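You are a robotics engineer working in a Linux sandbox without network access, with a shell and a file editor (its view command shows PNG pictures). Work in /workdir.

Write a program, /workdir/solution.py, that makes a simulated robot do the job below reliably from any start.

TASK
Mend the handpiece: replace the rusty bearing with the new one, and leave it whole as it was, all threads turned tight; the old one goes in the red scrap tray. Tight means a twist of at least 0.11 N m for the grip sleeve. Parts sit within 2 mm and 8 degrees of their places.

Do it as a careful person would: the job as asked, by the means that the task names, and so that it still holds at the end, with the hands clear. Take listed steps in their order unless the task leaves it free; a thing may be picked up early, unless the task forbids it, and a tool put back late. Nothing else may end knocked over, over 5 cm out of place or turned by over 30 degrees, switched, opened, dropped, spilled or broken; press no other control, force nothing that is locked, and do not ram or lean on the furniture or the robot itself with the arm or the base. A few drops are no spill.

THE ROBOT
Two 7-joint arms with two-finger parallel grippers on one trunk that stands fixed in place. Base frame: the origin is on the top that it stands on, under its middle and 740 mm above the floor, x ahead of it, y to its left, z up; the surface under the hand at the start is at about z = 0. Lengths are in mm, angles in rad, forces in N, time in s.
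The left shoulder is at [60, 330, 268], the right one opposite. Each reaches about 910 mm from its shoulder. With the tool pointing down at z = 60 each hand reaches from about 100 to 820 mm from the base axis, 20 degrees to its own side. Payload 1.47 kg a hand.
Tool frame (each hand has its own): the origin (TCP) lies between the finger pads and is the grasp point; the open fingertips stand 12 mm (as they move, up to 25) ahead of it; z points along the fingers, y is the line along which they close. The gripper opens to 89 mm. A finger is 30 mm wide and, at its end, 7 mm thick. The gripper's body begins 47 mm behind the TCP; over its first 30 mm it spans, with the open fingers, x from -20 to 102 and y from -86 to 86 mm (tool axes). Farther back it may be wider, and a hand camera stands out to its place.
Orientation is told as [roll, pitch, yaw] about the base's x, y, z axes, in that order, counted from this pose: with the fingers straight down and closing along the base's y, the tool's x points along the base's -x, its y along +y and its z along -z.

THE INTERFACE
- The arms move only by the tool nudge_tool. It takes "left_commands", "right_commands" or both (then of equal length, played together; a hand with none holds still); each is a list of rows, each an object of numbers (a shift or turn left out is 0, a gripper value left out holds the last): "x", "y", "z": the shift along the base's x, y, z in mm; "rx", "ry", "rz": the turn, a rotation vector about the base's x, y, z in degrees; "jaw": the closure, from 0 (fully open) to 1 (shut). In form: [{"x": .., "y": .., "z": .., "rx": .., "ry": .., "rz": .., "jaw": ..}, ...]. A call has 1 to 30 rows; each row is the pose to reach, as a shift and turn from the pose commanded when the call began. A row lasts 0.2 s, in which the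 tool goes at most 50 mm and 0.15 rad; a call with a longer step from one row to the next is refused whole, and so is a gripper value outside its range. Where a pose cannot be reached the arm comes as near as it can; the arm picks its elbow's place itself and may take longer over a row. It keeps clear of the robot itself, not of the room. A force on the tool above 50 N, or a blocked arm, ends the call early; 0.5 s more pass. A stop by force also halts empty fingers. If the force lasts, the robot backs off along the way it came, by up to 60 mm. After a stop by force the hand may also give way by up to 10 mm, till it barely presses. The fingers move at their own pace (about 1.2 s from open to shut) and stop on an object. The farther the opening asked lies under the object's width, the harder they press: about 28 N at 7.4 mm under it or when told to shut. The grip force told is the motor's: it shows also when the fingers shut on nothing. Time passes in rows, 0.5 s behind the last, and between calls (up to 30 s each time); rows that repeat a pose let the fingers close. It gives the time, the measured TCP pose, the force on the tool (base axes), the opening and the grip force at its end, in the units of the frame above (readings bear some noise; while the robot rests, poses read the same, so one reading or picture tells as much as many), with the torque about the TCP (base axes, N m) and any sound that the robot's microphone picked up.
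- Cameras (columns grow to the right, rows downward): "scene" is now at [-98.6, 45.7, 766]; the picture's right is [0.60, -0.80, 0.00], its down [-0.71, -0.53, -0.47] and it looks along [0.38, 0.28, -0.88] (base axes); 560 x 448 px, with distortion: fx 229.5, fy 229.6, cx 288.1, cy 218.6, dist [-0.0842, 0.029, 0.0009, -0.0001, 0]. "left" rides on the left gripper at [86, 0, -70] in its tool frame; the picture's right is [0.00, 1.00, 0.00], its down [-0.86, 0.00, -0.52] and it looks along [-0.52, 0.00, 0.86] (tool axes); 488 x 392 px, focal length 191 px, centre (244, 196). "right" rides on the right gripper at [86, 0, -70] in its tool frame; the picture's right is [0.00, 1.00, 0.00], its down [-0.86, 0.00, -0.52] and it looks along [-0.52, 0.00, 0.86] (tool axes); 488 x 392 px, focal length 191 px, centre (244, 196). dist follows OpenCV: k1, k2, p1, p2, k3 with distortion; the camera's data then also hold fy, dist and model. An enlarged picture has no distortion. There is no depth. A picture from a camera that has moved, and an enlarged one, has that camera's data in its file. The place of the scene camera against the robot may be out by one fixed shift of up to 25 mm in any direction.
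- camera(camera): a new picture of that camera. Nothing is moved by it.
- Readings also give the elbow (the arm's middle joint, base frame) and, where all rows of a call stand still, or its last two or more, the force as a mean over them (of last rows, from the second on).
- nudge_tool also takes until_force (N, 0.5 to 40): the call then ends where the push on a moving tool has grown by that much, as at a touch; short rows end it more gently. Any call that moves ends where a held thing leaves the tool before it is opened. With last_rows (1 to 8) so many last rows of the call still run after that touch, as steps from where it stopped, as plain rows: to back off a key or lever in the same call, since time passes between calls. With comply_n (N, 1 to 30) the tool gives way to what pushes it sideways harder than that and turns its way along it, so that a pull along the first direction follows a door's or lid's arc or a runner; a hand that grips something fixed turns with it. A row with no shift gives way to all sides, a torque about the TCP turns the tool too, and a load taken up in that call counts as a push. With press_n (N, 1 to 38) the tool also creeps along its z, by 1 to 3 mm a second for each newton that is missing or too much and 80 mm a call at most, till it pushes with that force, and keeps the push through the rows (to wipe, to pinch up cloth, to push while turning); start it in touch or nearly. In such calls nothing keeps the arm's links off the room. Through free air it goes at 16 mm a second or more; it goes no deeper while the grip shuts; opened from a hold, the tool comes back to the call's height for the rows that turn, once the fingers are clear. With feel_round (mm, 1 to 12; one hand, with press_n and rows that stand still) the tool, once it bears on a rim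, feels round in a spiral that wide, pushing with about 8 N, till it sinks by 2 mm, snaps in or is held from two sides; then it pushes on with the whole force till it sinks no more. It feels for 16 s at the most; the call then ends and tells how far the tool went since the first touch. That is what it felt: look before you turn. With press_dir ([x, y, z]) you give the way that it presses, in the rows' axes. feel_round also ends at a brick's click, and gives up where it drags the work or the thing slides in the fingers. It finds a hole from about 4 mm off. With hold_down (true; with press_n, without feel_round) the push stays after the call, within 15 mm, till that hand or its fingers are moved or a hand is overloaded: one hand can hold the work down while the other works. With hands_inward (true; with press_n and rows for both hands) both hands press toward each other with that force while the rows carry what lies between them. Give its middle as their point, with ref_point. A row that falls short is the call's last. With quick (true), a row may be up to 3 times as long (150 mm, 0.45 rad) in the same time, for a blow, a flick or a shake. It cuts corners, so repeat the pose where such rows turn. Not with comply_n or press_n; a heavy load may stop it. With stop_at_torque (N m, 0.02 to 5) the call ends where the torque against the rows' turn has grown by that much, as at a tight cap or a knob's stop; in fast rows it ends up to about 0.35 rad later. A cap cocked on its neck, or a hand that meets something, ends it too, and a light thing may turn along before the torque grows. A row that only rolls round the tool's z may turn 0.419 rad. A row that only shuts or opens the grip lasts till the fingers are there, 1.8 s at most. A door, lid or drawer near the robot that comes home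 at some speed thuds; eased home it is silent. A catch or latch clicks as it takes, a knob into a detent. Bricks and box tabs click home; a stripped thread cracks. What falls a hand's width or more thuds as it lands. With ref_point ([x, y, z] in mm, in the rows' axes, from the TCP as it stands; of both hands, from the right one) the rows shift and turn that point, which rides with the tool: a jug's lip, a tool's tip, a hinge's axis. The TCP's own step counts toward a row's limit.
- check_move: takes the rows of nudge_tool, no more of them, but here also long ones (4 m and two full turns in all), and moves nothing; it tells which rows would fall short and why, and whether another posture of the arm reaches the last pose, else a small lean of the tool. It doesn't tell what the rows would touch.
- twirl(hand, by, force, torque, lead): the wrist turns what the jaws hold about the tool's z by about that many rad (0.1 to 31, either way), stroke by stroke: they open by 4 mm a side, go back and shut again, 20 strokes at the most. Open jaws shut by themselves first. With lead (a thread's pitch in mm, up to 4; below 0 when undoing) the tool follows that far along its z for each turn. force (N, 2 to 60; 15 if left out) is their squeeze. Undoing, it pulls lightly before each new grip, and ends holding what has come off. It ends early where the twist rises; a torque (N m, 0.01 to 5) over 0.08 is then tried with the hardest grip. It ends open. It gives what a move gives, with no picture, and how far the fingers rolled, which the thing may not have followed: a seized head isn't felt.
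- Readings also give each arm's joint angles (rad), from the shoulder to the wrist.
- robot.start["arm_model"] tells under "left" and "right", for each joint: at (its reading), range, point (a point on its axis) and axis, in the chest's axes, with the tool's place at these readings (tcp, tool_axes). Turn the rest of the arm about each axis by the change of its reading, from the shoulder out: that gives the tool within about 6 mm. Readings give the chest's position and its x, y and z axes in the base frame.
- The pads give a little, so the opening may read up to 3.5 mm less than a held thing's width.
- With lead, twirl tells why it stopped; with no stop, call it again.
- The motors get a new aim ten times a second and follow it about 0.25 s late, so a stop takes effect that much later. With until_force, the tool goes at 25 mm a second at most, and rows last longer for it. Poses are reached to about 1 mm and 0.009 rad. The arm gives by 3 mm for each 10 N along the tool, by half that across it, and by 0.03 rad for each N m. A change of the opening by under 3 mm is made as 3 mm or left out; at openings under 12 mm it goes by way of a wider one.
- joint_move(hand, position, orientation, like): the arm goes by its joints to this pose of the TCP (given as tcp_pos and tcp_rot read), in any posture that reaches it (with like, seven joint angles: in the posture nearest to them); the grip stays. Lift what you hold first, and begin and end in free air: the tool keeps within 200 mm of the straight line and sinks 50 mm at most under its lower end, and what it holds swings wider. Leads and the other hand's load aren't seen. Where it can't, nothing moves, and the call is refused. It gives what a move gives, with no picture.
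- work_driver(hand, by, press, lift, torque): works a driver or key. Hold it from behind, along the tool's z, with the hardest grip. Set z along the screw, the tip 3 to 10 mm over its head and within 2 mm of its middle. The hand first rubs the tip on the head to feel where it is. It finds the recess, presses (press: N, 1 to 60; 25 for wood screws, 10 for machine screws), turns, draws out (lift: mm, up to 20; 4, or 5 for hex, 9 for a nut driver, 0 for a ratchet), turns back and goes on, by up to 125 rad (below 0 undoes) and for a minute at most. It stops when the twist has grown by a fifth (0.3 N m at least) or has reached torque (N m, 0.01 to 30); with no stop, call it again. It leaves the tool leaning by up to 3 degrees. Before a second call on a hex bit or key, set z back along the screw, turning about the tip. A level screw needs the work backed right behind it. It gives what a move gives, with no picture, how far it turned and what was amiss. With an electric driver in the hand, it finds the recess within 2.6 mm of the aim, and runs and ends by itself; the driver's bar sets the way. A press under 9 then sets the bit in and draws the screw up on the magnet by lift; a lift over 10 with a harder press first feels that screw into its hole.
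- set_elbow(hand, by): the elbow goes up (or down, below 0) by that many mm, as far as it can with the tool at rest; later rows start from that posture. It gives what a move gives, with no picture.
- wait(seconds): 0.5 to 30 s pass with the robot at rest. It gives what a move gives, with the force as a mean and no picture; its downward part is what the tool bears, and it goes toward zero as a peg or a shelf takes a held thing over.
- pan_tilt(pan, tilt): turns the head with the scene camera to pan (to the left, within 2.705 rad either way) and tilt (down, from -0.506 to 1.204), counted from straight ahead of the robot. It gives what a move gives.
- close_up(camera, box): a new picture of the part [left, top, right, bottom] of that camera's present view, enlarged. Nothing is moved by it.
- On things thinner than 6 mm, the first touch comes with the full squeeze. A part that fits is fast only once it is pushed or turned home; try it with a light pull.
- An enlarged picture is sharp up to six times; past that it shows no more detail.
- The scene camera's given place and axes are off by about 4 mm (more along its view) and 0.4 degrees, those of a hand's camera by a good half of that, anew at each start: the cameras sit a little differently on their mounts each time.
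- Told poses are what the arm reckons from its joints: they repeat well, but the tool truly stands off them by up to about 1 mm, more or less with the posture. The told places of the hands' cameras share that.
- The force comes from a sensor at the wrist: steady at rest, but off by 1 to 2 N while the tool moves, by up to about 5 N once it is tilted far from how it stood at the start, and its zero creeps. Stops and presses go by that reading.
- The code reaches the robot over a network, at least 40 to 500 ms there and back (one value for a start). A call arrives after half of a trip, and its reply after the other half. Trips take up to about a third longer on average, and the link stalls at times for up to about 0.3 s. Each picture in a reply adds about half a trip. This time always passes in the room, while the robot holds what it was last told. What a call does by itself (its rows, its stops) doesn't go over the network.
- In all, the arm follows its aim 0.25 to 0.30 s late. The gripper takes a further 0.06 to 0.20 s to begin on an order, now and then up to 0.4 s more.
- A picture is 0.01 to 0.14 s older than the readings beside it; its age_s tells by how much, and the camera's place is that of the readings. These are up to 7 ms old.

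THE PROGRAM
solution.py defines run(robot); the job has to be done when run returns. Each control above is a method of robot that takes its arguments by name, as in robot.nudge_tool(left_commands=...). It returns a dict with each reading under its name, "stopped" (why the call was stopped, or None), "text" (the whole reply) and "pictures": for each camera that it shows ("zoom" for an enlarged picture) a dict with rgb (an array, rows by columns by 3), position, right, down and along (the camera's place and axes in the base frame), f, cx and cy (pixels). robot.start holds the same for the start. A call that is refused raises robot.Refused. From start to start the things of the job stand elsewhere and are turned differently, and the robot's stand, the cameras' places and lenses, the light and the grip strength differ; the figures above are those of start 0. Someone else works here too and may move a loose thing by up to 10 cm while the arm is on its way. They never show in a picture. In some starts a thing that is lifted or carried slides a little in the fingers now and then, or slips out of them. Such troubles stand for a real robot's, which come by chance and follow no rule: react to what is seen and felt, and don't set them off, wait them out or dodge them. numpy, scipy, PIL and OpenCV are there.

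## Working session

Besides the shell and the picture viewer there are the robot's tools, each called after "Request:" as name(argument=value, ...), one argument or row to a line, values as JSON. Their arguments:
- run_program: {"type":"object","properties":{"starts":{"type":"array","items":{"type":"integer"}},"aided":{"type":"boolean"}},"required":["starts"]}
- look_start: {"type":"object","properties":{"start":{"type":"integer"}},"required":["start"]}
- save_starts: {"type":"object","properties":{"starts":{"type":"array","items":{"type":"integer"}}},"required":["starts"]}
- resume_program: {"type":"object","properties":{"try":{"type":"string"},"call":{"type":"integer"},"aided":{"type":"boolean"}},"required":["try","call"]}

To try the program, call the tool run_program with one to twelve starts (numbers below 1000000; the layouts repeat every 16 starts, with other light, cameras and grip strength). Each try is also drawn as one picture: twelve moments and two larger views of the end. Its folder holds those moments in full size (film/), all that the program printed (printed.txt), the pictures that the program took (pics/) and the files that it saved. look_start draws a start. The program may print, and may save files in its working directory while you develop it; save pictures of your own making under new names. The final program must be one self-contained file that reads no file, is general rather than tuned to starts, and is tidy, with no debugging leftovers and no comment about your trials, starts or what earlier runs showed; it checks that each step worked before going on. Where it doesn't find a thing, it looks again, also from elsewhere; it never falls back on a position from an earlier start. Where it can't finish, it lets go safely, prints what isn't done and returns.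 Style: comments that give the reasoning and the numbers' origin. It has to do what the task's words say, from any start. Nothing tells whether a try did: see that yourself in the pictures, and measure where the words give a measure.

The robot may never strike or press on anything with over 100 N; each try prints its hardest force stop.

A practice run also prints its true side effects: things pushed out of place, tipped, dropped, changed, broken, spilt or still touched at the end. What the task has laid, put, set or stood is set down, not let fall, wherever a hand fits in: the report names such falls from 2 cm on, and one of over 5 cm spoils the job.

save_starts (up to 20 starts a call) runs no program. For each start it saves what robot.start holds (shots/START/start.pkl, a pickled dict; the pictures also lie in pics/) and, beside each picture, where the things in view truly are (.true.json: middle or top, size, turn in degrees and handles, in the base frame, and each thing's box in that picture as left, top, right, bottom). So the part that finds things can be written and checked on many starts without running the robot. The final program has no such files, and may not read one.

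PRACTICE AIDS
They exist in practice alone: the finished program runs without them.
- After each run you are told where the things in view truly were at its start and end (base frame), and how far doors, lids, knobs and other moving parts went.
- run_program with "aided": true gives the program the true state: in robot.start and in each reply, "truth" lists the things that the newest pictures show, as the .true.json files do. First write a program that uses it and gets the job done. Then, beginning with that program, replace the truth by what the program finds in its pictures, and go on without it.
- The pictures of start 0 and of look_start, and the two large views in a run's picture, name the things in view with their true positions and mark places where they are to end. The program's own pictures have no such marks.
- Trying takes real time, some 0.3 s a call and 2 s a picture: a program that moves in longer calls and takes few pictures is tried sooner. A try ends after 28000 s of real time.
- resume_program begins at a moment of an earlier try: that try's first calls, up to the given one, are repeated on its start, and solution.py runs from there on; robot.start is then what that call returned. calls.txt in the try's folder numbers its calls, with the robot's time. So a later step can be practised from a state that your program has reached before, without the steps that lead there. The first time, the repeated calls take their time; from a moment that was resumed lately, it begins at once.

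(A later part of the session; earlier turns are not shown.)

```bash
cd /workdir && cat solution.py | sed -n 1,420p
```

```text
"""Replace the rusty bearing of a dental handpiece and put the handpiece together again.

Lengths are in mm, forces in N, angles in rad. Heights count from the bench top.
"""
import itertools
import math

import cv2
import numpy as np
from scipy.optimize import least_squares
from scipy.spatial.transform import Rotation

UP = np.array([0.0, 0.0, 1.0])
FINGERTIP = 25.0    # the fingertips stand this far ahead of the TCP at openings up to 26 mm


class Trouble(Exception):
    """A step could not be done."""


def turn(vector):
    """The rotation matrix of a rotation vector."""
    return Rotation.from_rotvec(vector).as_matrix()


def turn_vector(matrix):
    return Rotation.from_matrix(matrix).as_rotvec()


def wrap(angle):
    return (angle + math.pi) % (2 * math.pi) - math.pi


def unit(vectors):
    return vectors / np.linalg.norm(vectors, axis=-1, keepdims=True)


def at(place, height):
    return np.array([place[0], place[1], height], float)


def toward(bearing):
    return np.array([math.cos(bearing), math.sin(bearing), 0.0])


def apart(a, b):
    """The distance between two places, seen from above."""
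    return math.hypot(a[0] - b[0], a[1] - b[1])


# ------------------------------------------------------------------------------------------------
# Shapes. Each gives the edges that an eye would see, as points and tangents in its own frame.
# The sizes are the parts' own, as measured in enlarged pictures.
# ------------------------------------------------------------------------------------------------

class Turned:
    """A part of revolution that stands on its origin."""

    def __init__(self, outline, bore, circles):
        self.z, self.r = np.array(outline, float).T      # (height, outer radius) from the foot up
        self.bore = bore                                 # radius of the hole through it
        self.circles = circles                           # (height, radius) of its sharp edges
        self.height, self.radius = self.z[-1], self.r.max()

    def above(self, height):
        """The part without what lies under a height."""
        outline = [(height, np.interp(height, self.z, self.r))] + [p for p in zip(self.z, self.r) if p[0] > height]
        return Turned(outline, self.bore, [circle for circle in self.circles if circle[0] >= height])

    def edges(self, eye):
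        points, tangents = [], []
        for z, r in self.circles:
            a = np.linspace(0, 2 * math.pi, int(12 + 8 * r), endpoint=False)
            points.append(np.c_[r * np.cos(a), r * np.sin(a), np.full_like(a, z)])
            tangents.append(np.c_[-np.sin(a), np.cos(a), 0 * a])
        # The outline against the background: where the line of sight grazes the surface.
        z = np.arange(self.z[0] + 0.4, self.height - 0.3, max(0.7, self.height / 45))
        r = np.interp(z, self.z, self.r)
        slope = (np.interp(z + 0.2, self.z, self.r) - np.interp(z - 0.2, self.z, self.r)) / 0.4
        cosine = (r + slope * (eye[2] - z)) / max(math.hypot(eye[0], eye[1]), 1e-3)
        z, r, slope, cosine = (v[np.abs(cosine) < 0.95] for v in (z, r, slope, cosine))
        for side in (-1, 1):
            a = math.atan2(eye[1], eye[0]) + side * np.arccos(cosine)
            points.append(np.c_[r * np.cos(a), r * np.sin(a), z])
            tangents.append(unit(np.c_[slope * np.cos(a), slope * np.sin(a), np.ones_like(a)]))
        return np.vstack(points), np.vstack(tangents)

    def contains(self, points):
        r = np.hypot(points[..., 0], points[..., 1])
        outer = np.interp(points[..., 2], self.z, self.r, left=0, right=0)
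        return (r < outer - 0.12) & (r > self.bore)


class Slab:
    """A block with cut corners that stands on its origin; only its upper rim shows well."""

    def __init__(self, length, width, height, corner):
        self.half, self.height, self.corner = np.array([length, width]) / 2, height, corner

    def edges(self, eye):
        (u, v), c = self.half, self.corner
        ring = np.array([(u, v - c), (u - c, v), (c - u, v), (-u, v - c),
                         (-u, c - v), (c - u, -v), (u - c, -v), (u, c - v)])
        points, tangents = [], []
        for a, b in zip(ring, np.roll(ring, -1, axis=0)):
            count = max(1, round(24 * np.linalg.norm(b - a) / (u + v)))
            for share in (np.arange(count) + 0.5) / count:
                points.append(at(a + share * (b - a), self.height))
                tangents.append(at(unit(b - a), 0))
        return np.array(points), np.array(tangents)

    def contains(self, points):
        flat = np.abs(points[..., :2])
        return ((flat < self.half - 0.2).all(-1) & (flat.sum(-1) < self.half.sum() - self.corner - 0.2)
                & (points[..., 2] > 0) & (points[..., 2] < self.height - 0.2))


MOTOR = Turned([(50, 13), (86, 13), (86.01, 8.25), (92, 8.25), (92.01, 6.2), (97, 6.2), (97.01, 4.65),
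                (124, 4.65)], 0, [(86, 13), (124, 4.65)])
SPINDLE = Turned([(124, 3), (160.5, 3), (161, 2.5)], 0, [(160.5, 3), (161, 2.5), (161, 1.9)])
RUSTY_RING = Turned([(0, 6.1), (0.4, 6.5), (4.6, 6.5), (5, 6.1)], 3.0, [(0.4, 6.5), (5, 6.15), (5, 3.3)])
SEALED_RING = Turned([(0, 6.1), (0.4, 6.5), (4.6, 6.5), (5, 6.1)], 3.0,
                     [(0.4, 6.5), (5, 6.15), (5, 5.55), (5, 4.2)])
BRASS_RING = Turned([(0, 5.6), (0.4, 6), (7.6, 6), (8, 5.6)], 3.1, [(0.4, 6), (7.6, 6), (8, 5.55), (8, 3.7)])
TUBE = Turned([(0, 12.3), (20, 12), (28, 11.5), (40, 10.75), (52, 9.5), (64, 7.0)], 3.2,
              [(0, 12.3), (64, 7.0), (64, 3.4)])
NOSE = Turned([(0, 6.4), (8, 6.4), (10, 4.9)], 3.1, [(0, 3.8), (0.1, 6.4), (10, 4.9), (10, 3.2)])
CUTTER = Turned([(0, 1.175), (39, 1.175), (41, 2.5), (44, 3.2), (47, 3.0), (50, 2.0), (52, 0.5)], 0,
                [(30, 1.175), (32, 1.175)])
PLATE = Slab(83.4, 75.4, 8, 4)
BLOCK = Slab(19.4, 19.4, 26, 3)
FUNNEL = Turned([(25.9, 0), (26, 0)], 0, [(26, 3.5)])
PEG = Turned([(8, 4.5), (18, 4.5), (18.01, 2.5), (23, 2.5)], 0, [(18, 4.5), (23, 2.5)])
TRAY = Slab(90, 70, 20, 3)


# ------------------------------------------------------------------------------------------------
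# Seeing: pictures, and shapes fitted to their edges.
# ------------------------------------------------------------------------------------------------

MOUNT_DOUBT = np.array([2.0] * 3 + [0.003] * 3)    # a hand camera sits about 2 mm and 0.25 degrees off


class View:
    """An enlarged picture of a hand camera, with the tool's pose and the camera's mounting error."""

    def __init__(self, picture, arm):
        self.rgb = np.asarray(picture['rgb'], np.float32)
        self.focal, self.centre = picture['f'], np.array([picture['cx'], picture['cy']]) - 0.5
        # The camera's pose is reckoned from the tool's, as it is the tool that must meet what is seen.
        self.tcp, self.tool, self.opening = arm.tcp, arm.tool, arm.opening
        self.lens, self.lens_axes = arm.lens, arm.lens_axes
        self.remount(arm.mount)
        # The square root evens out the grain between dark and bright places.
        self.tone = cv2.GaussianBlur(np.sqrt(self.rgb + 4), (0, 0), 1.0)
        gx, gy = (cv2.Sobel(self.tone, cv2.CV_32F, *order) / 8 for order in ((1, 0), (0, 1)))
        power = (gx * gx + gy * gy).sum(-1)
        self.grain = math.sqrt(max(np.median(power), 1e-4))
        # Edge directions as doubled angles, so that dark-to-light and light-to-dark count alike,
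        # and scaled by the contrast around, so that faint edges count nearly as much as bold ones.
        self.grainlines = (np.dstack([(gx * gx - gy * gy).sum(-1), 2 * (gx * gy).sum(-1)])
                           / (cv2.GaussianBlur(power, (0, 0), 2.5) + (2.5 * self.grain) ** 2)[..., None])

    def remount(self, mount):
        """Correct the told camera pose by a shift and a turn in the tool's axes."""
        self.eye = self.tcp + self.tool @ (self.lens + mount[:3])
        self.axes = self.tool @ turn(mount[3:]) @ self.lens_axes

    def project(self, points):
        local = (points - self.eye) @ self.axes
        return self.centre + self.focal * local[..., :2] / np.maximum(local[..., 2:], 1)

    def inside(self, pixels, margin=0):
        size = np.array(self.rgb.shape[1::-1])
        return ((pixels >= margin) & (pixels <= size - 1 - margin)).all(-1)

    def in_fingers(self, points):
        """Whether points lie in the fingers (30 wide, 9 thick at the tip, thicker behind) or their pads."""
        x, y, z = np.moveaxis((points - self.tcp) @ self.tool, -1, 0)
        side = np.abs(y) - self.opening / 2
        return (np.abs(x) < 15) & (z < FINGERTIP) & (side > -0.4) & (side < 9 + 0.5 * (FINGERTIP - z))

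    def behind_fingers(self, points):
        """Whether far points lie in the part of the picture that the fingers take up."""
        x, y, z = np.moveaxis((points - self.eye) @ self.tool, -1, 0)
        scale = (FINGERTIP - self.lens[2]) / np.maximum(z, 1)    # to where the rays pass the fingertips
        ahead = self.lens[0] + scale * x - 18
        return (ahead < 0) & (np.abs(scale * y) < self.opening / 2 + 16 - ahead)

    def outline(self, points, tangents):
        """The pixels of edge points and the normals of the edges there."""
        pixels = self.project(points)
        along = unit(self.project(points + 0.05 * tangents) - pixels + 1e-9)
        return pixels, np.c_[-along[:, 1], along[:, 0]]

    def snap(self, pixels, normals, reach):
        """How far along its normal the nearest clear edge lies from each pixel, and how clear it is."""
        steps = np.arange(-reach - 1.5, reach + 1.6, 0.5)
        along = np.c_[normals[:, 1], -normals[:, 0]]
        line = pixels[:, None] + steps[:, None] * normals[:, None]
        tone = sum(sample(self.tone, line + k * along[:, None]) for k in (-2, 0, 2)) / 3
        slope = np.linalg.norm(tone[:, 2:] - tone[:, :-2], axis=-1)
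        middle = slope[:, 1:-1]
        peaks = middle * ((middle >= slope[:, :-2]) & (middle > slope[:, 2:]))
        best = np.argmax(peaks * np.exp(-(steps[2:-2] / reach) ** 2), axis=1)
        rows = np.arange(len(pixels))
        before, top, after = (slope[rows, best + k] for k in (0, 1, 2))
        fine = np.clip((after - before) / np.maximum(2 * (2 * top - before - after), 1e-6), -0.5, 0.5)
        peak = peaks[rows, best]
        return steps[best + 2] + 0.5 * fine, peak ** 2 / (peak ** 2 + (2 * self.grain) ** 2)


def sample(image, pixels):
    pixels = pixels.astype(np.float32)
    return cv2.remap(image, pixels[..., 0], pixels[..., 1], cv2.INTER_LINEAR, borderMode=cv2.BORDER_REPLICATE)


def doubled(normals):
    return np.c_[normals[:, 0] ** 2 - normals[:, 1] ** 2, 2 * normals[:, 0] * normals[:, 1]]


class Pose:
    """Where a thing stands and how it is turned; `match` tells how well it fitted a picture.

    A fallen thing is tilted about the y of its frame, so that the frame can stay level.
    """

    def __init__(self, origin, frame=None, match=0.0, tilt=0.0):
        self.origin = np.array(origin, float)
        self.frame = np.eye(3) if frame is None else frame
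        self.axes = self.frame @ turn([0, tilt, 0]) if tilt else self.frame
        self.match, self.tilt = match, tilt

    def __call__(self, points):
        return self.origin + np.asarray(points, float) @ self.axes.T

    def moved(self, step):
        """Shifted along and turned about the axes of its frame."""
        return Pose(self.origin + self.frame @ step[:3], self.frame @ turn(step[3:]), tilt=self.tilt)

    def edges(self, pieces, view):
        """The edges of the pieces that show in the view, in the pieces' own frame."""
        eye = (view.eye - self.origin) @ self.axes
        found = [(shape.edges(eye - offset), offset) for shape, offset in pieces]
        points = np.vstack([p + offset for (p, _), offset in found])
        tangents = np.vstack([t for (_, t), _ in found])
        rays = points + np.geomspace(0.3, 300, 110)[:, None, None] * unit(eye - points)
        hidden = [shape.contains(rays - offset) for shape, offset in pieces] + [view.in_fingers(self(rays))]
        shown = ~np.any(hidden, axis=(0, 1)) & view.inside(view.project(self(points)), 4)
        return points[shown], tangents[shown]

    def outline(self, edges, view):
        return view.outline(self(edges[0]), edges[1] @ self.axes.T)


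def agreement(view, pieces, pose):
    """The share of the pieces' outline that runs along edges of the picture: 0 by chance, 1 at best."""
    pixels, normals = pose.outline(pose.edges(pieces, view), view)
    if len(pixels) < 20:
        return 0.0
    lines = sample(view.grainlines, pixels[None])[0]
    return float(np.clip((lines * doubled(normals)).sum(-1), -1, 1).mean())


def search(view, pieces, pose, span, keep=4):
    """The likeliest poses within +-span (shifts, turns) of a pose, by trying a lattice of them."""
    edges = pose.edges(pieces, view)
    if len(edges[0]) < 20:
        return []
    edges = tuple(e[::1 + len(e) // 250] for e in edges)
    pixels = view.project(pose(edges[0]))
    # The lattice is as fine in pixels along each free direction, with about 8000 points at most.
    travel = np.array([np.linalg.norm(view.project(pose.moved(step)(edges[0])) - pixels, axis=1).mean()
                       for step in np.diag(span)])
    pitch = 2.0
    while np.prod(2 * np.ceil(travel / pitch - 1e-6) + 1) > 8000:
        pitch *= 1.15
    ticks = [np.linspace(-s, s, 2 * int(np.ceil(t / pitch - 1e-6)) + 1) for s, t in zip(span, travel)]
    shifts = np.array(list(itertools.product(*ticks[:3])))
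    lines = cv2.GaussianBlur(view.grainlines, (0, 0), 0.5 * pitch)
    steps, scores = [], []
    for rotation in itertools.product(*ticks[3:]):
        turned = pose.moved(np.r_[0, 0, 0, rotation])
        normals = turned.outline(edges, view)[1]
        tried = view.project(turned(edges[0]) + (shifts @ pose.frame.T)[:, None])
        scores.append((sample(lines, tried) * doubled(normals)).sum((1, 2)))
        steps.append(np.c_[shifts, np.tile(rotation, (len(shifts), 1))])
    steps, scores = np.vstack(steps), np.concatenate(scores)
    cells = steps * travel / np.maximum(span, 1e-9) / pitch
    found = []
    while len(found) < keep and np.isfinite(scores).any():
        best = np.argmax(scores)
        found.append((pose.moved(steps[best]), pitch))
        scores[np.abs(cells - cells[best]).max(1) < 2.5] = -np.inf
    return found


def refine(views, pieces, pose, sigma, reach, mount=None):
    """Draw a pose onto the edges near its outline; sigma is its doubt (0 holds a direction fixed).

    Given a guess at the camera's mounting error, that is solved for too and returned with the pose.
    """
    sigma = np.r_[sigma, MOUNT_DOUBT * (mount is not None)]
    free = sigma > 0
    state = np.zeros(12)

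    def apply(values):
        state[free] = values * sigma[free]
        if mount is not None:
            for view in views:
                view.remount(state[6:])
        return pose.moved(state[:6])

    def misfit(values):
        now = apply(values)
        gaps = [((view.project(now(points)) - goals) * normals).sum(1) * weights
                for view, points, goals, normals, weights in pairs]
        return np.r_[np.concatenate(gaps), values]

    values = np.r_[np.zeros(6), np.zeros(6) if mount is None else mount / MOUNT_DOUBT][free]
    for window in (reach, max(reach / 2, 2.5), 2.5, 2.0, 2.0):
        now, pairs = apply(values), []
        for view in views:
            edges = now.edges(pieces, view)
            if len(edges[0]) >= 20:
                pixels, normals = now.outline(edges, view)
                gap, clear = view.snap(pixels, normals, window)
                # Far edges are likely other things' edges. Neighbouring points err alike, so each
                # counts as good to only about 3 px.
                weights = clear / np.hypot(1, 2 * gap / window) / 3
                pairs.append((view, edges[0], pixels + gap[:, None] * normals, normals, weights))
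        if pairs:
            values = least_squares(misfit, values, method='lm', max_nfev=40).x
    result = apply(values)
    result.match = float(np.mean([agreement(view, pieces, result) for view in views]))
    return result, state[6:]


def fit(view, pieces, pose, span):
    """The pose within +-span (shifts, turns) at which the pieces fit the view best."""
    span = np.array(span, float)
    fits = [refine([view], pieces, start, span, 1.5 * pitch)[0] for start, pitch in search(view, pieces, pose, span)]
    return max(fits, key=lambda found: found.match, default=pose.moved(np.zeros(6)))


class Plan:
    """A view laid out flat as a plan of the bench, 2 mm a cell, in colours relative to the bench's grey."""

    CELL = 2.0
    # Hue (the angle in the plane of log R/G and log B/G), least strength of colour, length, width.
    LOOKS = {'holder': (math.radians(180), 0.10, 60, 60),
             'board': (math.radians(-52), 0.25, 84, 76),
             'tray': (math.radians(0), 0.45, 90, 70)}

    def __init__(self, view, centre, half, height=8):
        ticks = np.arange(-half, half + 1, self.CELL)
        self.places = np.dstack(np.meshgrid(centre[0] + ticks, centre[1] + ticks, indexing='ij'))
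        self.eye, self.height = view.eye, height
        ground = np.dstack([self.places, np.full(self.places.shape[:2], height)])
        pixels = view.project(ground)
        self.seen, self.hidden = view.inside(pixels), view.behind_fingers(ground)
        logs = np.log(cv2.GaussianBlur(sample(view.rgb, pixels), (0, 0), 1.0) + 4)
        fine = logs - cv2.GaussianBlur(logs, (0, 0), 1.5)
        self.detail = np.sqrt(cv2.GaussianBlur((fine ** 2).mean(-1), (0, 0), 1.5))
        self.light = logs.mean(-1)
        # The bench is the brightest large thing in view, so the brighter cells give its grey.
        bright = self.seen & (self.light >= np.percentile(self.light[self.seen], 55))
        colour = logs[..., [0, 2]] - logs[..., 1:2]
        colour -= np.median(colour[bright], axis=0)
        self.light -= np.median(self.light[bright])
        self.hue, self.strength = np.arctan2(colour[..., 1], colour[..., 0]), np.linalg.norm(colour, axis=-1)
        self.tint = np.linalg.norm(cv2.GaussianBlur(colour, (0, 0), 2.5), axis=-1)

    def find(self, name, count=1):
        """The best places for a rectangle of the thing's colour and size with other colours around it."""
        hue, strength, length, width = self.LOOKS[name]
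        like = (np.exp(-(wrap(self.hue - hue) / 0.35) ** 2) * np.minimum(self.strength / strength, 1) ** 2
                * self.seen * (self.light > -2.2)).astype(np.float32)
        x, y = np.meshgrid(*[np.arange(-36, 37) * self.CELL] * 2, indexing='ij')
        yaws, scores = np.radians(np.arange(0, 180, 7.5)), []
        for c, s in zip(np.cos(yaws), np.sin(yaws)):
            outside = np.maximum(np.abs(c * x + s * y) - length / 2, np.abs(c * y - s * x) - width / 2)
            body, rim = outside < 0, (outside > 2) & (outside < 14)
            scores.append(cv2.filter2D(like, -1, body / body.sum() - rim / rim.sum(), borderType=cv2.BORDER_CONSTANT))
        score, yaw, found = np.max(scores, axis=0), yaws[np.argmax(scores, axis=0)], []
        for _ in range(count):
            cell = np.unravel_index(score.argmax(), score.shape)
            found.append(Pose(at(self.places[cell], 0), turn(yaw[cell] * UP), float(score[cell])))
            score[self.gap_to(self.places[cell]) < length] = -1
        return found

    def gap_to(self, place):
        return np.linalg.norm(self.places - place[:2], axis=-1)

    def clearance(self, free):
        """How far each cell lies from the nearest one that is not free."""
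        return cv2.distanceTransform(np.pad(free, 1).astype(np.uint8), cv2.DIST_L2, 5)[1:-1, 1:-1] * self.CELL

    def bench(self, place):
        """The clearance on the bare bench around a place. The floor and the leaflet are as grey as the
        bench, so the faintest edge counts, and only what hangs together with the place."""
        faintest = 0.004 + 1.5 * np.percentile(self.detail[self.seen], 20)
        clear = self.clearance(self.seen & (self.tint < 0.06) & (self.light > -1.4) & (self.detail < faintest))
        patches = cv2.connectedComponents((clear > 25).astype(np.uint8))[1]
        return clear * np.isin(patches, patches[(self.gap_to(place) < 140) & (patches > 0)])

    def things(self, known=()):
        """The cells that show a thing other than known upright cylinders (x, y, radius, height).

        A thing has colour or sharp edges; the hand's own shadow has neither.
        """
        things = self.seen & ~self.hidden & ((self.tint > 0.15) | (self.detail > 0.025))
        for x, y, radius, height in known:
            for z in np.arange(0, min(height, 0.7 * self.eye[2]) + 5, 10):
                scale = (self.eye[2] - self.height) / (self.eye[2] - z)
                things &= self.gap_to(self.eye[:2] + scale * ((x, y) - self.eye[:2])) > scale * radius + 4
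        return things

    def gaps(self, known):
        """A function that tells how far points lie from such things, seen from above; below 0 within them."""
```

```bash
cd /workdir && cat solution.py | sed -n 420,840p
```

```text
        """A function that tells how far points lie from such things, seen from above; below 0 within them."""
        things = self.things(known)
        cells = self.clearance(~things) - self.clearance(things)

        def look_up(points):
            index = np.round((points[:, :2] - self.places[0, 0]) / self.CELL).astype(int)
            return cells[tuple(np.clip(index, 0, len(cells) - 1).T)]

        return look_up

    def specks(self, count, known):
        """The places of small things, those that stand alone first."""
        fresh = self.things(known)
        detail = np.minimum(self.detail, 0.04) * fresh
        score, found = (cv2.GaussianBlur(detail, (0, 0), 2) - cv2.GaussianBlur(detail, (0, 0), 8)) * fresh, []
        while len(found) < count and score.max() > 0.004:
            found.append(at(self.places[np.unravel_index(score.argmax(), score.shape)], 0))
            score[self.gap_to(found[-1]) < 18] = 0
        return found


# ------------------------------------------------------------------------------------------------
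# Moving: one arm, with its hand and its camera.
# ------------------------------------------------------------------------------------------------

TOOL_DOWN = np.diag([-1.0, 1.0, -1.0])    # the tool's axes at roll, pitch and yaw 0
FULL_OPENING = 88.7
TCP = np.zeros(3)


def facing(bearing, lean=0.0):
    """The tool's axes with the camera's side toward a bearing, and the wrist leaning over to that side.

    Such a lean keeps the pads vertical, so they can still take an upright part.
    """
    return turn((bearing - math.pi) * UP) @ TOOL_DOWN @ turn([0, -lean, 0])


def bearing_of(tool):
    return math.atan2(tool[0, 1], -tool[1, 1])


def lean_of(tool):
    return math.atan2(-tool[2, 0], -tool[2, 2])


class Arm:
    def __init__(self, robot, side):
        self.robot, self.side = robot, side
        self.sign = 1 if side == 'left' else -1
        self.shoulder = np.array(robot.start['arm_model'][side]['point'][0]) + robot.start['chest position']
        self.mount = np.zeros(6)    # the camera's mounting error: shift and turn in the tool's axes
        self.holding = 0.0          # the width of what the fingers hold
        self.spare = 6.0            # how far to keep from the limits of reach; it grows when one is met
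        self.read(robot.start)
        self.forget_aim()
        picture = robot.start['pictures'][side]
        self.frame, self.focal = np.array(np.shape(picture['rgb'])[1::-1], float), picture['f']
        self.lens = (picture['position'] - self.tcp) @ self.tool
        self.lens_axes = self.tool.T @ np.array([picture['right'], picture['down'], picture['along']]).T

    def call(self, control, **arguments):
        try:
            return getattr(self.robot, control)(**arguments)
        except self.robot.Refused as refusal:
            raise Trouble('%s was refused: %s' % (control, refusal)) from None

    def read(self, reply):
        self.reply = reply
        self.tcp = np.array(reply[self.side + '_tcp_pos'], float)
        self.tool = Rotation.from_euler('xyz', reply[self.side + '_tcp_rot']).as_matrix() @ TOOL_DOWN
        self.force = np.array(reply[self.side + '_force'], float)
        self.opening = reply[self.side + '_opening']
        self.joints = reply[self.side + '_joint angles']
        self.twist = reply[self.side + '_wrist_torque'][2]
        self.still = False
        return reply

    def heard(self, sound):
        return sound in str(self.reply.get('heard'))

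    def fell_short(self):
        return 'out of reach' in self.reply['text']

    def emptied(self):
        return self.opening < self.holding - 2.5

    def forget_aim(self):
        """Rows count from the commanded pose, which is not told; start again from the reading."""
        self.aim, self.aim_tool, self.trust = self.tcp.copy(), self.tool.copy(), 1

    def do(self, control, **arguments):
        """Call one of the robot's own routines for this hand."""
        reply = self.read(self.call(control, hand=self.side, **arguments))
        self.forget_aim()
        return reply

    def play(self, poses, opening=None, loaded=False, **options):
        """Go through poses [(place, axes), ...], one a row. Returns whether the last was reached."""
        rows = []
        for place, tool in poses:
            numbers = np.r_[place - self.aim, np.degrees(turn_vector(tool @ self.aim_tool.T))]
            rows.append(dict(zip(('x', 'y', 'z', 'rx', 'ry', 'rz'), numbers.tolist())))
            if opening is not None:
                rows[-1]['jaw'] = min(max(1 - opening / FULL_OPENING, 0.0), 1.0)
        reply = self.read(self.call('nudge_tool', **{self.side + '_commands': rows}, **options))
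        if self.emptied():
            self.forget_aim()
            raise Trouble('the part has left the fingers')
        if self.fell_short() or reply['stopped']:
            self.spare = min(self.spare + 10 * self.fell_short(), 36)
            self.forget_aim()
            return False
        self.aim, self.aim_tool = np.array(poses[-1][0], float), poses[-1][1]
        self.still = len(rows) > 1 and rows[-1] == rows[-2]
        if not loaded:
            # The joints land up to 0.4 mm off their aim, differently each time: average that out.
            # More than that in free air means that the aim was lost track of.
            self.trust = min(self.trust + 1, 5) if np.linalg.norm(self.tcp - self.aim) < 0.9 else 1
            self.aim += (self.tcp - self.aim) / self.trust
            self.aim_tool = turn(turn_vector(self.tool @ self.aim_tool.T) / self.trust) @ self.aim_tool
        return True

    def move(self, place, tool=None, point=TCP, step=30.0, rest=0, **options):
        """Take a point of the tool straight to a place, `step` mm a row, and stay for `rest` rows.

        Returns whether it got there.
        """
        tool = self.aim_tool if tool is None else tool
        while True:
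            start = self.aim + self.aim_tool @ point
            shift, twist = place - start, turn_vector(tool @ self.aim_tool.T)
            count = math.ceil(max(np.linalg.norm(shift) / step, np.linalg.norm(twist) / 0.14, 1))
            shares = np.arange(1, min(count, 30 - rest) + 1) / count
            tools = [turn(share * twist) @ self.aim_tool for share in shares]
            poses = [(start + share * shift - axes @ point, axes) for share, axes in zip(shares, tools)]
            reached = self.play(poses + poses[-1:] * rest, **options)
            if not reached or len(poses) == count:
                return reached

    def settle(self, place, tool=None, point=TCP):
        """Go to a pose in free air, again if need be, till the reading agrees with it."""
        tool = self.aim_tool if tool is None else tool
        for _ in range(4):
            if not self.move(place, tool, point, rest=1):
                raise Trouble('the hand was stopped on its way to %s' % np.round(place))
            if np.linalg.norm(self.tcp + self.tool @ point - place) < 0.45:
                break

    def polar(self, place):
        """The azimuth and the distance of a place from the shoulder."""
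        return math.atan2(place[1] - self.shoulder[1], place[0] - self.shoulder[0]), apart(place, self.shoulder)

    def within_reach(self, place):
        """The place nearest to the one given that the upright hand reaches at travelling height."""
        azimuth, distance = self.polar(place)
        return at(self.shoulder + np.clip(distance, 170, 620) * toward(azimuth), 0)

    def strain(self, place, tool):
        """How far the wrist would stand outside the shell that it reaches, between the folded and the stretched arm.

        By the arm's model the wrist is 247 mm behind the TCP and 76 mm aside, toward the shoulder.
        """
        behind = place - 247 * tool[:, 2] - self.shoulder
        along = behind @ tool[:, 2]
        distance = math.hypot(np.linalg.norm(behind - along * tool[:, 2]) - 76, along)
        return max(max(129 - distance, distance - 648) + self.spare, 0)

    def swing(self, place, tool, **options):
        """Go to a pose on an arc about the shoulder. So the hand never nears the arm's own base,
        and the wrist never rolls through its end stop, where the camera faces the shoulder."""
        def state(point, axes):
            azimuth, distance = self.polar(point)
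            return np.array([azimuth, distance, point[2], wrap(bearing_of(axes) - azimuth), lean_of(axes)])

        start, end = state(self.aim, self.aim_tool), state(place, tool)
        start[3] = self.sign * self.joints[6] + wrap(start[3] - self.sign * self.joints[6])
        change = end - start
        length = np.linalg.norm([change[0] * max(start[1], end[1]), change[1], change[2]])
        count = math.ceil(max(length / 35, math.hypot(change[0] + change[3], change[4]) / 0.125, 1))
        poses = []
        for share in np.arange(1, count + 1) / count:
            azimuth, distance, height, roll, lean = start + share * change
            poses.append((at(self.shoulder + distance * toward(azimuth), height), facing(azimuth + roll, lean)))
        if not all(self.play(poses[k:k + 30], **options) for k in range(0, count, 30)):
            raise Trouble('the hand was stopped on its way to %s' % np.round(place))

    def jump(self, place, bearing, lean=0.0):
        """Go by the joints to a pose high up, into the plain posture with the elbow on top."""
        azimuth = self.polar(place)[0]
        self.do('joint_move', position=[float(v) for v in place],
                orientation=Rotation.from_matrix(facing(bearing, lean) @ TOOL_DOWN).as_euler('xyz').tolist(),
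                like=[-self.sign * azimuth, 0, 0, 1.5, 0, 1.6, self.sign * wrap(bearing - azimuth)])

    def load(self):
        """The weight that the hand bears, as a mean at rest."""
        self.read(self.call('wait', seconds=1.5))
        return -self.force[2]

    def fingers(self, opening):
        self.play([(self.aim, self.aim_tool)], opening, loaded=True)
        self.still = True

    def look(self, point=None, radius=None):
        """A picture of what lies within a radius of a point, or of all that the camera sees."""
        if not self.still:
            self.move(self.aim, rest=1, loaded=True)    # the arm takes a moment to come to rest
        low, high = np.zeros(2), self.frame
        if point is not None:
            x, y, depth = ((point - self.tcp) @ self.tool - self.lens - self.mount[:3]) @ self.lens_axes
            scale = self.focal / max(depth, 20)
            half = self.frame * np.clip(scale * radius / self.frame[1], 1 / 12, 1 / 2)    # sharp up to 6 times
            low = np.clip(self.frame / 2 + scale * np.array([x, y]) - half, 0, self.frame - 2 * half)
            high = np.minimum(low + 2 * half, self.frame)
        return View(self.call('close_up', camera=self.side, box=np.r_[low, high].tolist())['pictures']['zoom'], self)


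# ------------------------------------------------------------------------------------------------
# The job. The handpiece stands upright in a bolted holder. Its parts come off upward in the order
# bur, dust cap, grip sleeve, collar, bearing, and go on again the other way round.
# ------------------------------------------------------------------------------------------------

class Part:
    def __init__(self, name, shape, seat, lead, width, rests=0, handle=0, ways=None):
        self.name, self.shape = name, shape
        self.seat = seat        # the height of its foot on the handpiece
        self.lead = lead        # how far its foot stands ahead of the TCP when it is held
        self.width = width      # the opening that the fingers read on it
        self.rests = rests      # how far above its seat it stays till it is screwed or pressed home
        self.handle = handle    # how far past its middle it is gripped when it has fallen
        # The ways in which it can come to rest: the tilt of its axis and the height of its middle.
        self.ways = ways or [(0, shape.height / 2), (math.pi / 2, shape.radius)]
        self.long = shape.height > 4 * shape.radius
        self.centred = [(shape, -shape.height / 2 * UP)]

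    def judge(self, views, pose):
        """Any straight edge passes for the bur's shank, so the blue band on it must show as well."""
        if self.shape is CUTTER:
            bands = []
            for view in views:
                colours = np.log(sample(view.tone, view.project(pose(np.outer(np.arange(-14, 12), UP)))[None])[0])
                blue = 2 * (colours[:, 2] - colours[:, 0])    # log B/R along it; the band is 5 to 7 mm past the middle
                bands.append(blue[18:23].max() - max(np.median(blue[:14]), blue[-1]))
            pose.match += np.clip(np.mean(bands) - 0.2, -0.4, 0.1) * 2
        return pose


# Each lead gives the deepest grip that keeps the pads on the part alone and the fingertips off what lies under it.
BUR = Part('bur', CUTTER, 143, 48, 5.0, handle=18, ways=[(1.525, 2.4)])
CAP = Part('dust cap', NOSE, 151, 25.5, 12.6, 1, ways=[(0, 5), (math.pi / 2, 6.4), (2.2, 6.8), (math.pi, 5)])
SLEEVE = Part('grip sleeve', TUBE, 86, 36, 23.2, 3, handle=4, ways=[(0, 32), (1.62, 11.3)])
COLLAR = Part('collar', BRASS_RING, 129, 25.5, 11.8)
OLD = Part('rusty bearing', RUSTY_RING, 124, 19, 12.5)
NEW = Part('new bearing', SEALED_RING, 124, 19, 12.7)

SPINDLE_TOP = 161.0
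BEARING_PEG, SPARE_PEG, BUR_BLOCK = np.array([[-22.0, -16, 0], [22, -16, 0], [0, 20, 0]])   # on the board
BOARD_TOP, PEG_SHOULDER, BLOCK_TOP, TRAY_FLOOR = 10.0, 18.0, 26.0, 4.0    # the block's hole ends at the board's top
BOARD = [(PLATE, np.zeros(3)), (BLOCK, BUR_BLOCK), (FUNNEL, BUR_BLOCK), (PEG, SPARE_PEG), (PEG, BEARING_PEG)]
HOMES = {NEW: at(BEARING_PEG, PEG_SHOULDER), BUR: at(BUR_BLOCK, BOARD_TOP)}    # their feet on the board
TRAVEL = 238.0    # TCP height: the fingertips clear the bur by 18 mm, and a held bur the spindle by 29 mm
LOW = 110.0       # TCP height: the fingertips clear the tallest loose part by 20 mm
STROKE = 2.9      # the wrist's turn in one stroke on the sleeve
PADS = np.array([0.0, 0.0, 20.0])    # where the pads take a small part, in the tool's frame
STEEP = 0.5       # the hand leans more than this only to right a fallen part
TIP_OVER = -0.95  # a ring that lay on its side, let go at this lean, is 20 degrees past its tipping point

# The hand as points in the tool's frame, from boxes: x from, x to, half width, and the z of the front.
HAND = np.array([(x, y, front - behind)
                 for least, most, side, front in ((-15, 15, 30, FINGERTIP), (-15, 15, 42, 5), (-12, 12, 68, -8),
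                                                  (-40, 40, 53, -47), (0, 113, 20, -60))
                 for x in np.linspace(least, most, 2 + (most - least) // 12)
                 for y in np.linspace(-side, side, 2 + side // 6) for behind in (0, 30)])
WRIST = np.array([at(55 * toward(k * math.pi / 6), -behind) for k in range(12) for behind in range(130, 390, 25)])


def alone(shape):
    return [(shape, np.zeros(3))]


class Bench:
    """Where things are, and how the hand gets to them."""

    def __init__(self, robot):
        self.arms = [Arm(robot, 'left'), Arm(robot, 'right')]
        self.arm = None                 # the arm at work; the other one waits out of the way
        self.stand = self.axis = None   # the handpiece's measured pose, and its axis as last seen
        self.board = self.tray = None
        self.plan = self.clear = None   # a plan of the bench, and the free room at each of its cells
        self.back = None                # the x at which the bare bench ends and the leaflet stands
        self.barred = []                # places and bearings at which the hand has met something
        self.mounted = [OLD, COLLAR, SLEEVE, CAP, BUR]
        self.on_board = {NEW: HOMES[NEW]}    # part: its foot in the board's frame
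        self.parked = {}                     # part: where its foot was last seen
        self.lost_at = None                  # where to begin looking for a part that is in none of these

    def rest(self, arm):
        """Put an arm high up at its own side."""
        azimuth = arm.sign * math.radians(80)
        arm.jump(at(arm.shoulder + 380 * toward(azimuth), 450), azimuth)

    def rise(self, height=TRAVEL):
        arm = self.arm
        if arm.aim[2] < height - 1:
            arm.move(at(arm.aim, height))
        if lean_of(arm.aim_tool) < -STEEP:
            arm.move(arm.aim, facing(bearing_of(arm.aim_tool)))

    def use(self, arm, place, bearing, lean=0.0):
        """Bring an arm high over a place, after sending the other away."""
        if arm is not self.arm:
            self.rest(self.arms[1 - self.arms.index(arm)])
        self.arm = arm
        arm.jump(at(place, 400), bearing, lean)

    def travel(self, place, tool, height=TRAVEL):
        """Go over everything to above a place. A steep lean is taken up only there, as the wrist sweeps wide."""
        arm = self.arm
        self.rise(height)
        if abs(arm.joints[2]) > 1.7:    # left to itself, the elbow wanders till a joint is at its end
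            azimuth, distance = arm.polar(arm.aim)
            high = at(arm.shoulder + np.clip(distance, 250, 500) * toward(azimuth), 400)
            arm.swing(high, facing(azimuth))
            arm.jump(high, azimuth)
        steep = lean_of(tool) < -STEEP
        arm.swing(at(place, height), facing(bearing_of(tool)) if steep else tool)
        if steep:
            arm.settle(at(place, height), tool)

    def touch(self, height, step=0.8, force=3.0):
        """Go down to a TCP height. Returns the height at which something was met, or None."""
        arm = self.arm
        reached = arm.move(at(arm.aim, height), step=step, rest=1, until_force=force)
        if arm.fell_short():
            raise Trouble('the hand does not reach down to %s' % np.round(at(arm.tcp, height)))
        return None if reached else arm.tcp[2]

    def barring(self, reason):
        """The trouble of having met something; the hand will face another way here next time."""
        self.barred.append((self.arm.tcp, bearing_of(self.arm.tool)))
        return Trouble(reason)

    def descend(self, place, tool):
        """Bring the TCP down to a place: briskly where the air is known to be free, else feeling its way."""
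        arm, known = self.arm, self.obstacles(place)
        room = self.room(place, tool, known[known[:, 3] > 40])
        if room < -8:
            raise Trouble('there is no room for the hand at %s' % np.round(place))
        arm.move(at(place, arm.aim[2]), tool)
        if room > 8 and arm.aim[2] > LOW:
            arm.move(at(place, max(place[2], LOW)))
        if self.touch(place[2], step=5, force=8) is not None:
            raise self.barring('the hand met something on its way down to %s' % np.round(place))

    def loose(self):
        """The feet of the parts that stand on the bench, on the board or in the tray."""
        return {**self.parked, **{part: self.board(foot) for part, foot in self.on_board.items()}}

    def lost(self, part):
        return part not in self.mounted and part not in self.loose()

    def lose(self, part, place):
        """Strike a part from the record of where things are."""
        self.mounted = [other for other in self.mounted if other is not part]
        self.on_board.pop(part, None)
        self.parked.pop(part, None)
        self.lost_at = at(place, 0)

    def ground(self, place):
        """The height of what a loose part would rest on at a place."""
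        for pose, shape, height in ((self.board, PLATE, BOARD_TOP), (self.tray, TRAY, TRAY_FLOOR)):
            if (np.abs((place - pose.origin) @ pose.axes)[:2] < shape.half).all():
                return height
        return 0.0

    def obstacles(self, place):
        """What stands about, as upright cylinders (x, y, radius, height), save what is at the place, if any."""
        things = [(self.axis, 56, 12), (self.axis, 36, 55), (self.axis, 13, 150), (self.axis, 7, 195)]
        things += [(np.zeros(2), 60, 900)] + [(arm.shoulder, 65, 900) for arm in self.arms]
        # The leaflet leans back by 30 degrees.
        things += [((self.back + z / 2 + 5000, self.axis[1]), 5000, z + 45) for z in range(0, 270, 45)]
        things += [(foot, part.shape.radius, foot[2] + part.shape.height) for part, foot in self.loose().items()]
        things += [(self.board(BUR_BLOCK), 14, BLOCK_TOP)]
        things += [(self.board(peg), 5, PEG.height) for peg in (SPARE_PEG, BEARING_PEG)]
        things += [(point, 2, TRAY.height) for point in self.tray(TRAY.edges(None)[0][::2])]
        return np.array([(*centre[:2], radius, height) for centre, radius, height in things
                         if place is None or apart(centre, place) > 12])

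    def room(self, place, tool, known):
        """How far the hand stays from obstacles with the TCP at a place, up to 30 mm; less if out of reach."""
        body = place + np.vstack([HAND, WRIST]) @ tool.T
        beside = np.linalg.norm(body[:, None, :2] - known[:, :2], axis=-1) - known[:, 2]
        return min(np.maximum(beside, 3 * (body[:, 2:] - known[:, 3])).min(), 30) - 5 * self.arm.strain(place, tool)

    def best_tool(self, place, choices, lean=None, gaps=None):
        """The tool's axes for working with the TCP at a place, out of choices of (the wrist's roll, its worth):
        within reach, with room for the hand, and leaning no more than that takes. Worth counts like mm of room."""
        azimuth, known = self.arm.polar(place)[0], self.obstacles(place)
        barred = [bearing - azimuth for spot, bearing in self.barred if apart(spot, place) < 20]

        def merit(roll, worth, lean):
            tool = facing(azimuth + roll, lean)
            room = self.room(place, tool, known)
            worth += room + 4 * min(room, 0) - 150 * lean - 50 * sum(abs(wrap(roll - other)) < 0.4 for other in barred)
            if gaps:
                # A plan tells no heights. Most things are low, but keep the camera off them if it can be.
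                hand = place + HAND @ tool.T
                worth += gaps(hand[hand[:, 2] < 45]).min(initial=20) + 10 * np.mean(gaps(hand) > 10)
            return worth

        leans = np.arange(0, 0.41, 0.04) if lean is None else [lean]
        roll, worth, lean = max(((*choice, lean) for choice in choices for lean in leans), key=lambda c: merit(*c))
        return facing(azimuth + roll, lean)

    def stance(self, place, liked=None, lean=None, gaps=None):
        """The best tool for a place, facing as liked if that is about as good."""
        liked = 0 if liked is None else np.clip(wrap(liked - self.arm.polar(place)[0]), -2.3, 2.3)
        rolls = np.r_[liked, np.linspace(-2.3, 2.3, 31)]
        if lean is not None and lean < -STEEP:
            # The wrist then reaches only to the sides; the arm's own side is the emptier one.
            liked, rolls = -self.arm.sign * math.pi / 2, rolls[np.abs(rolls) > 1.2]
```

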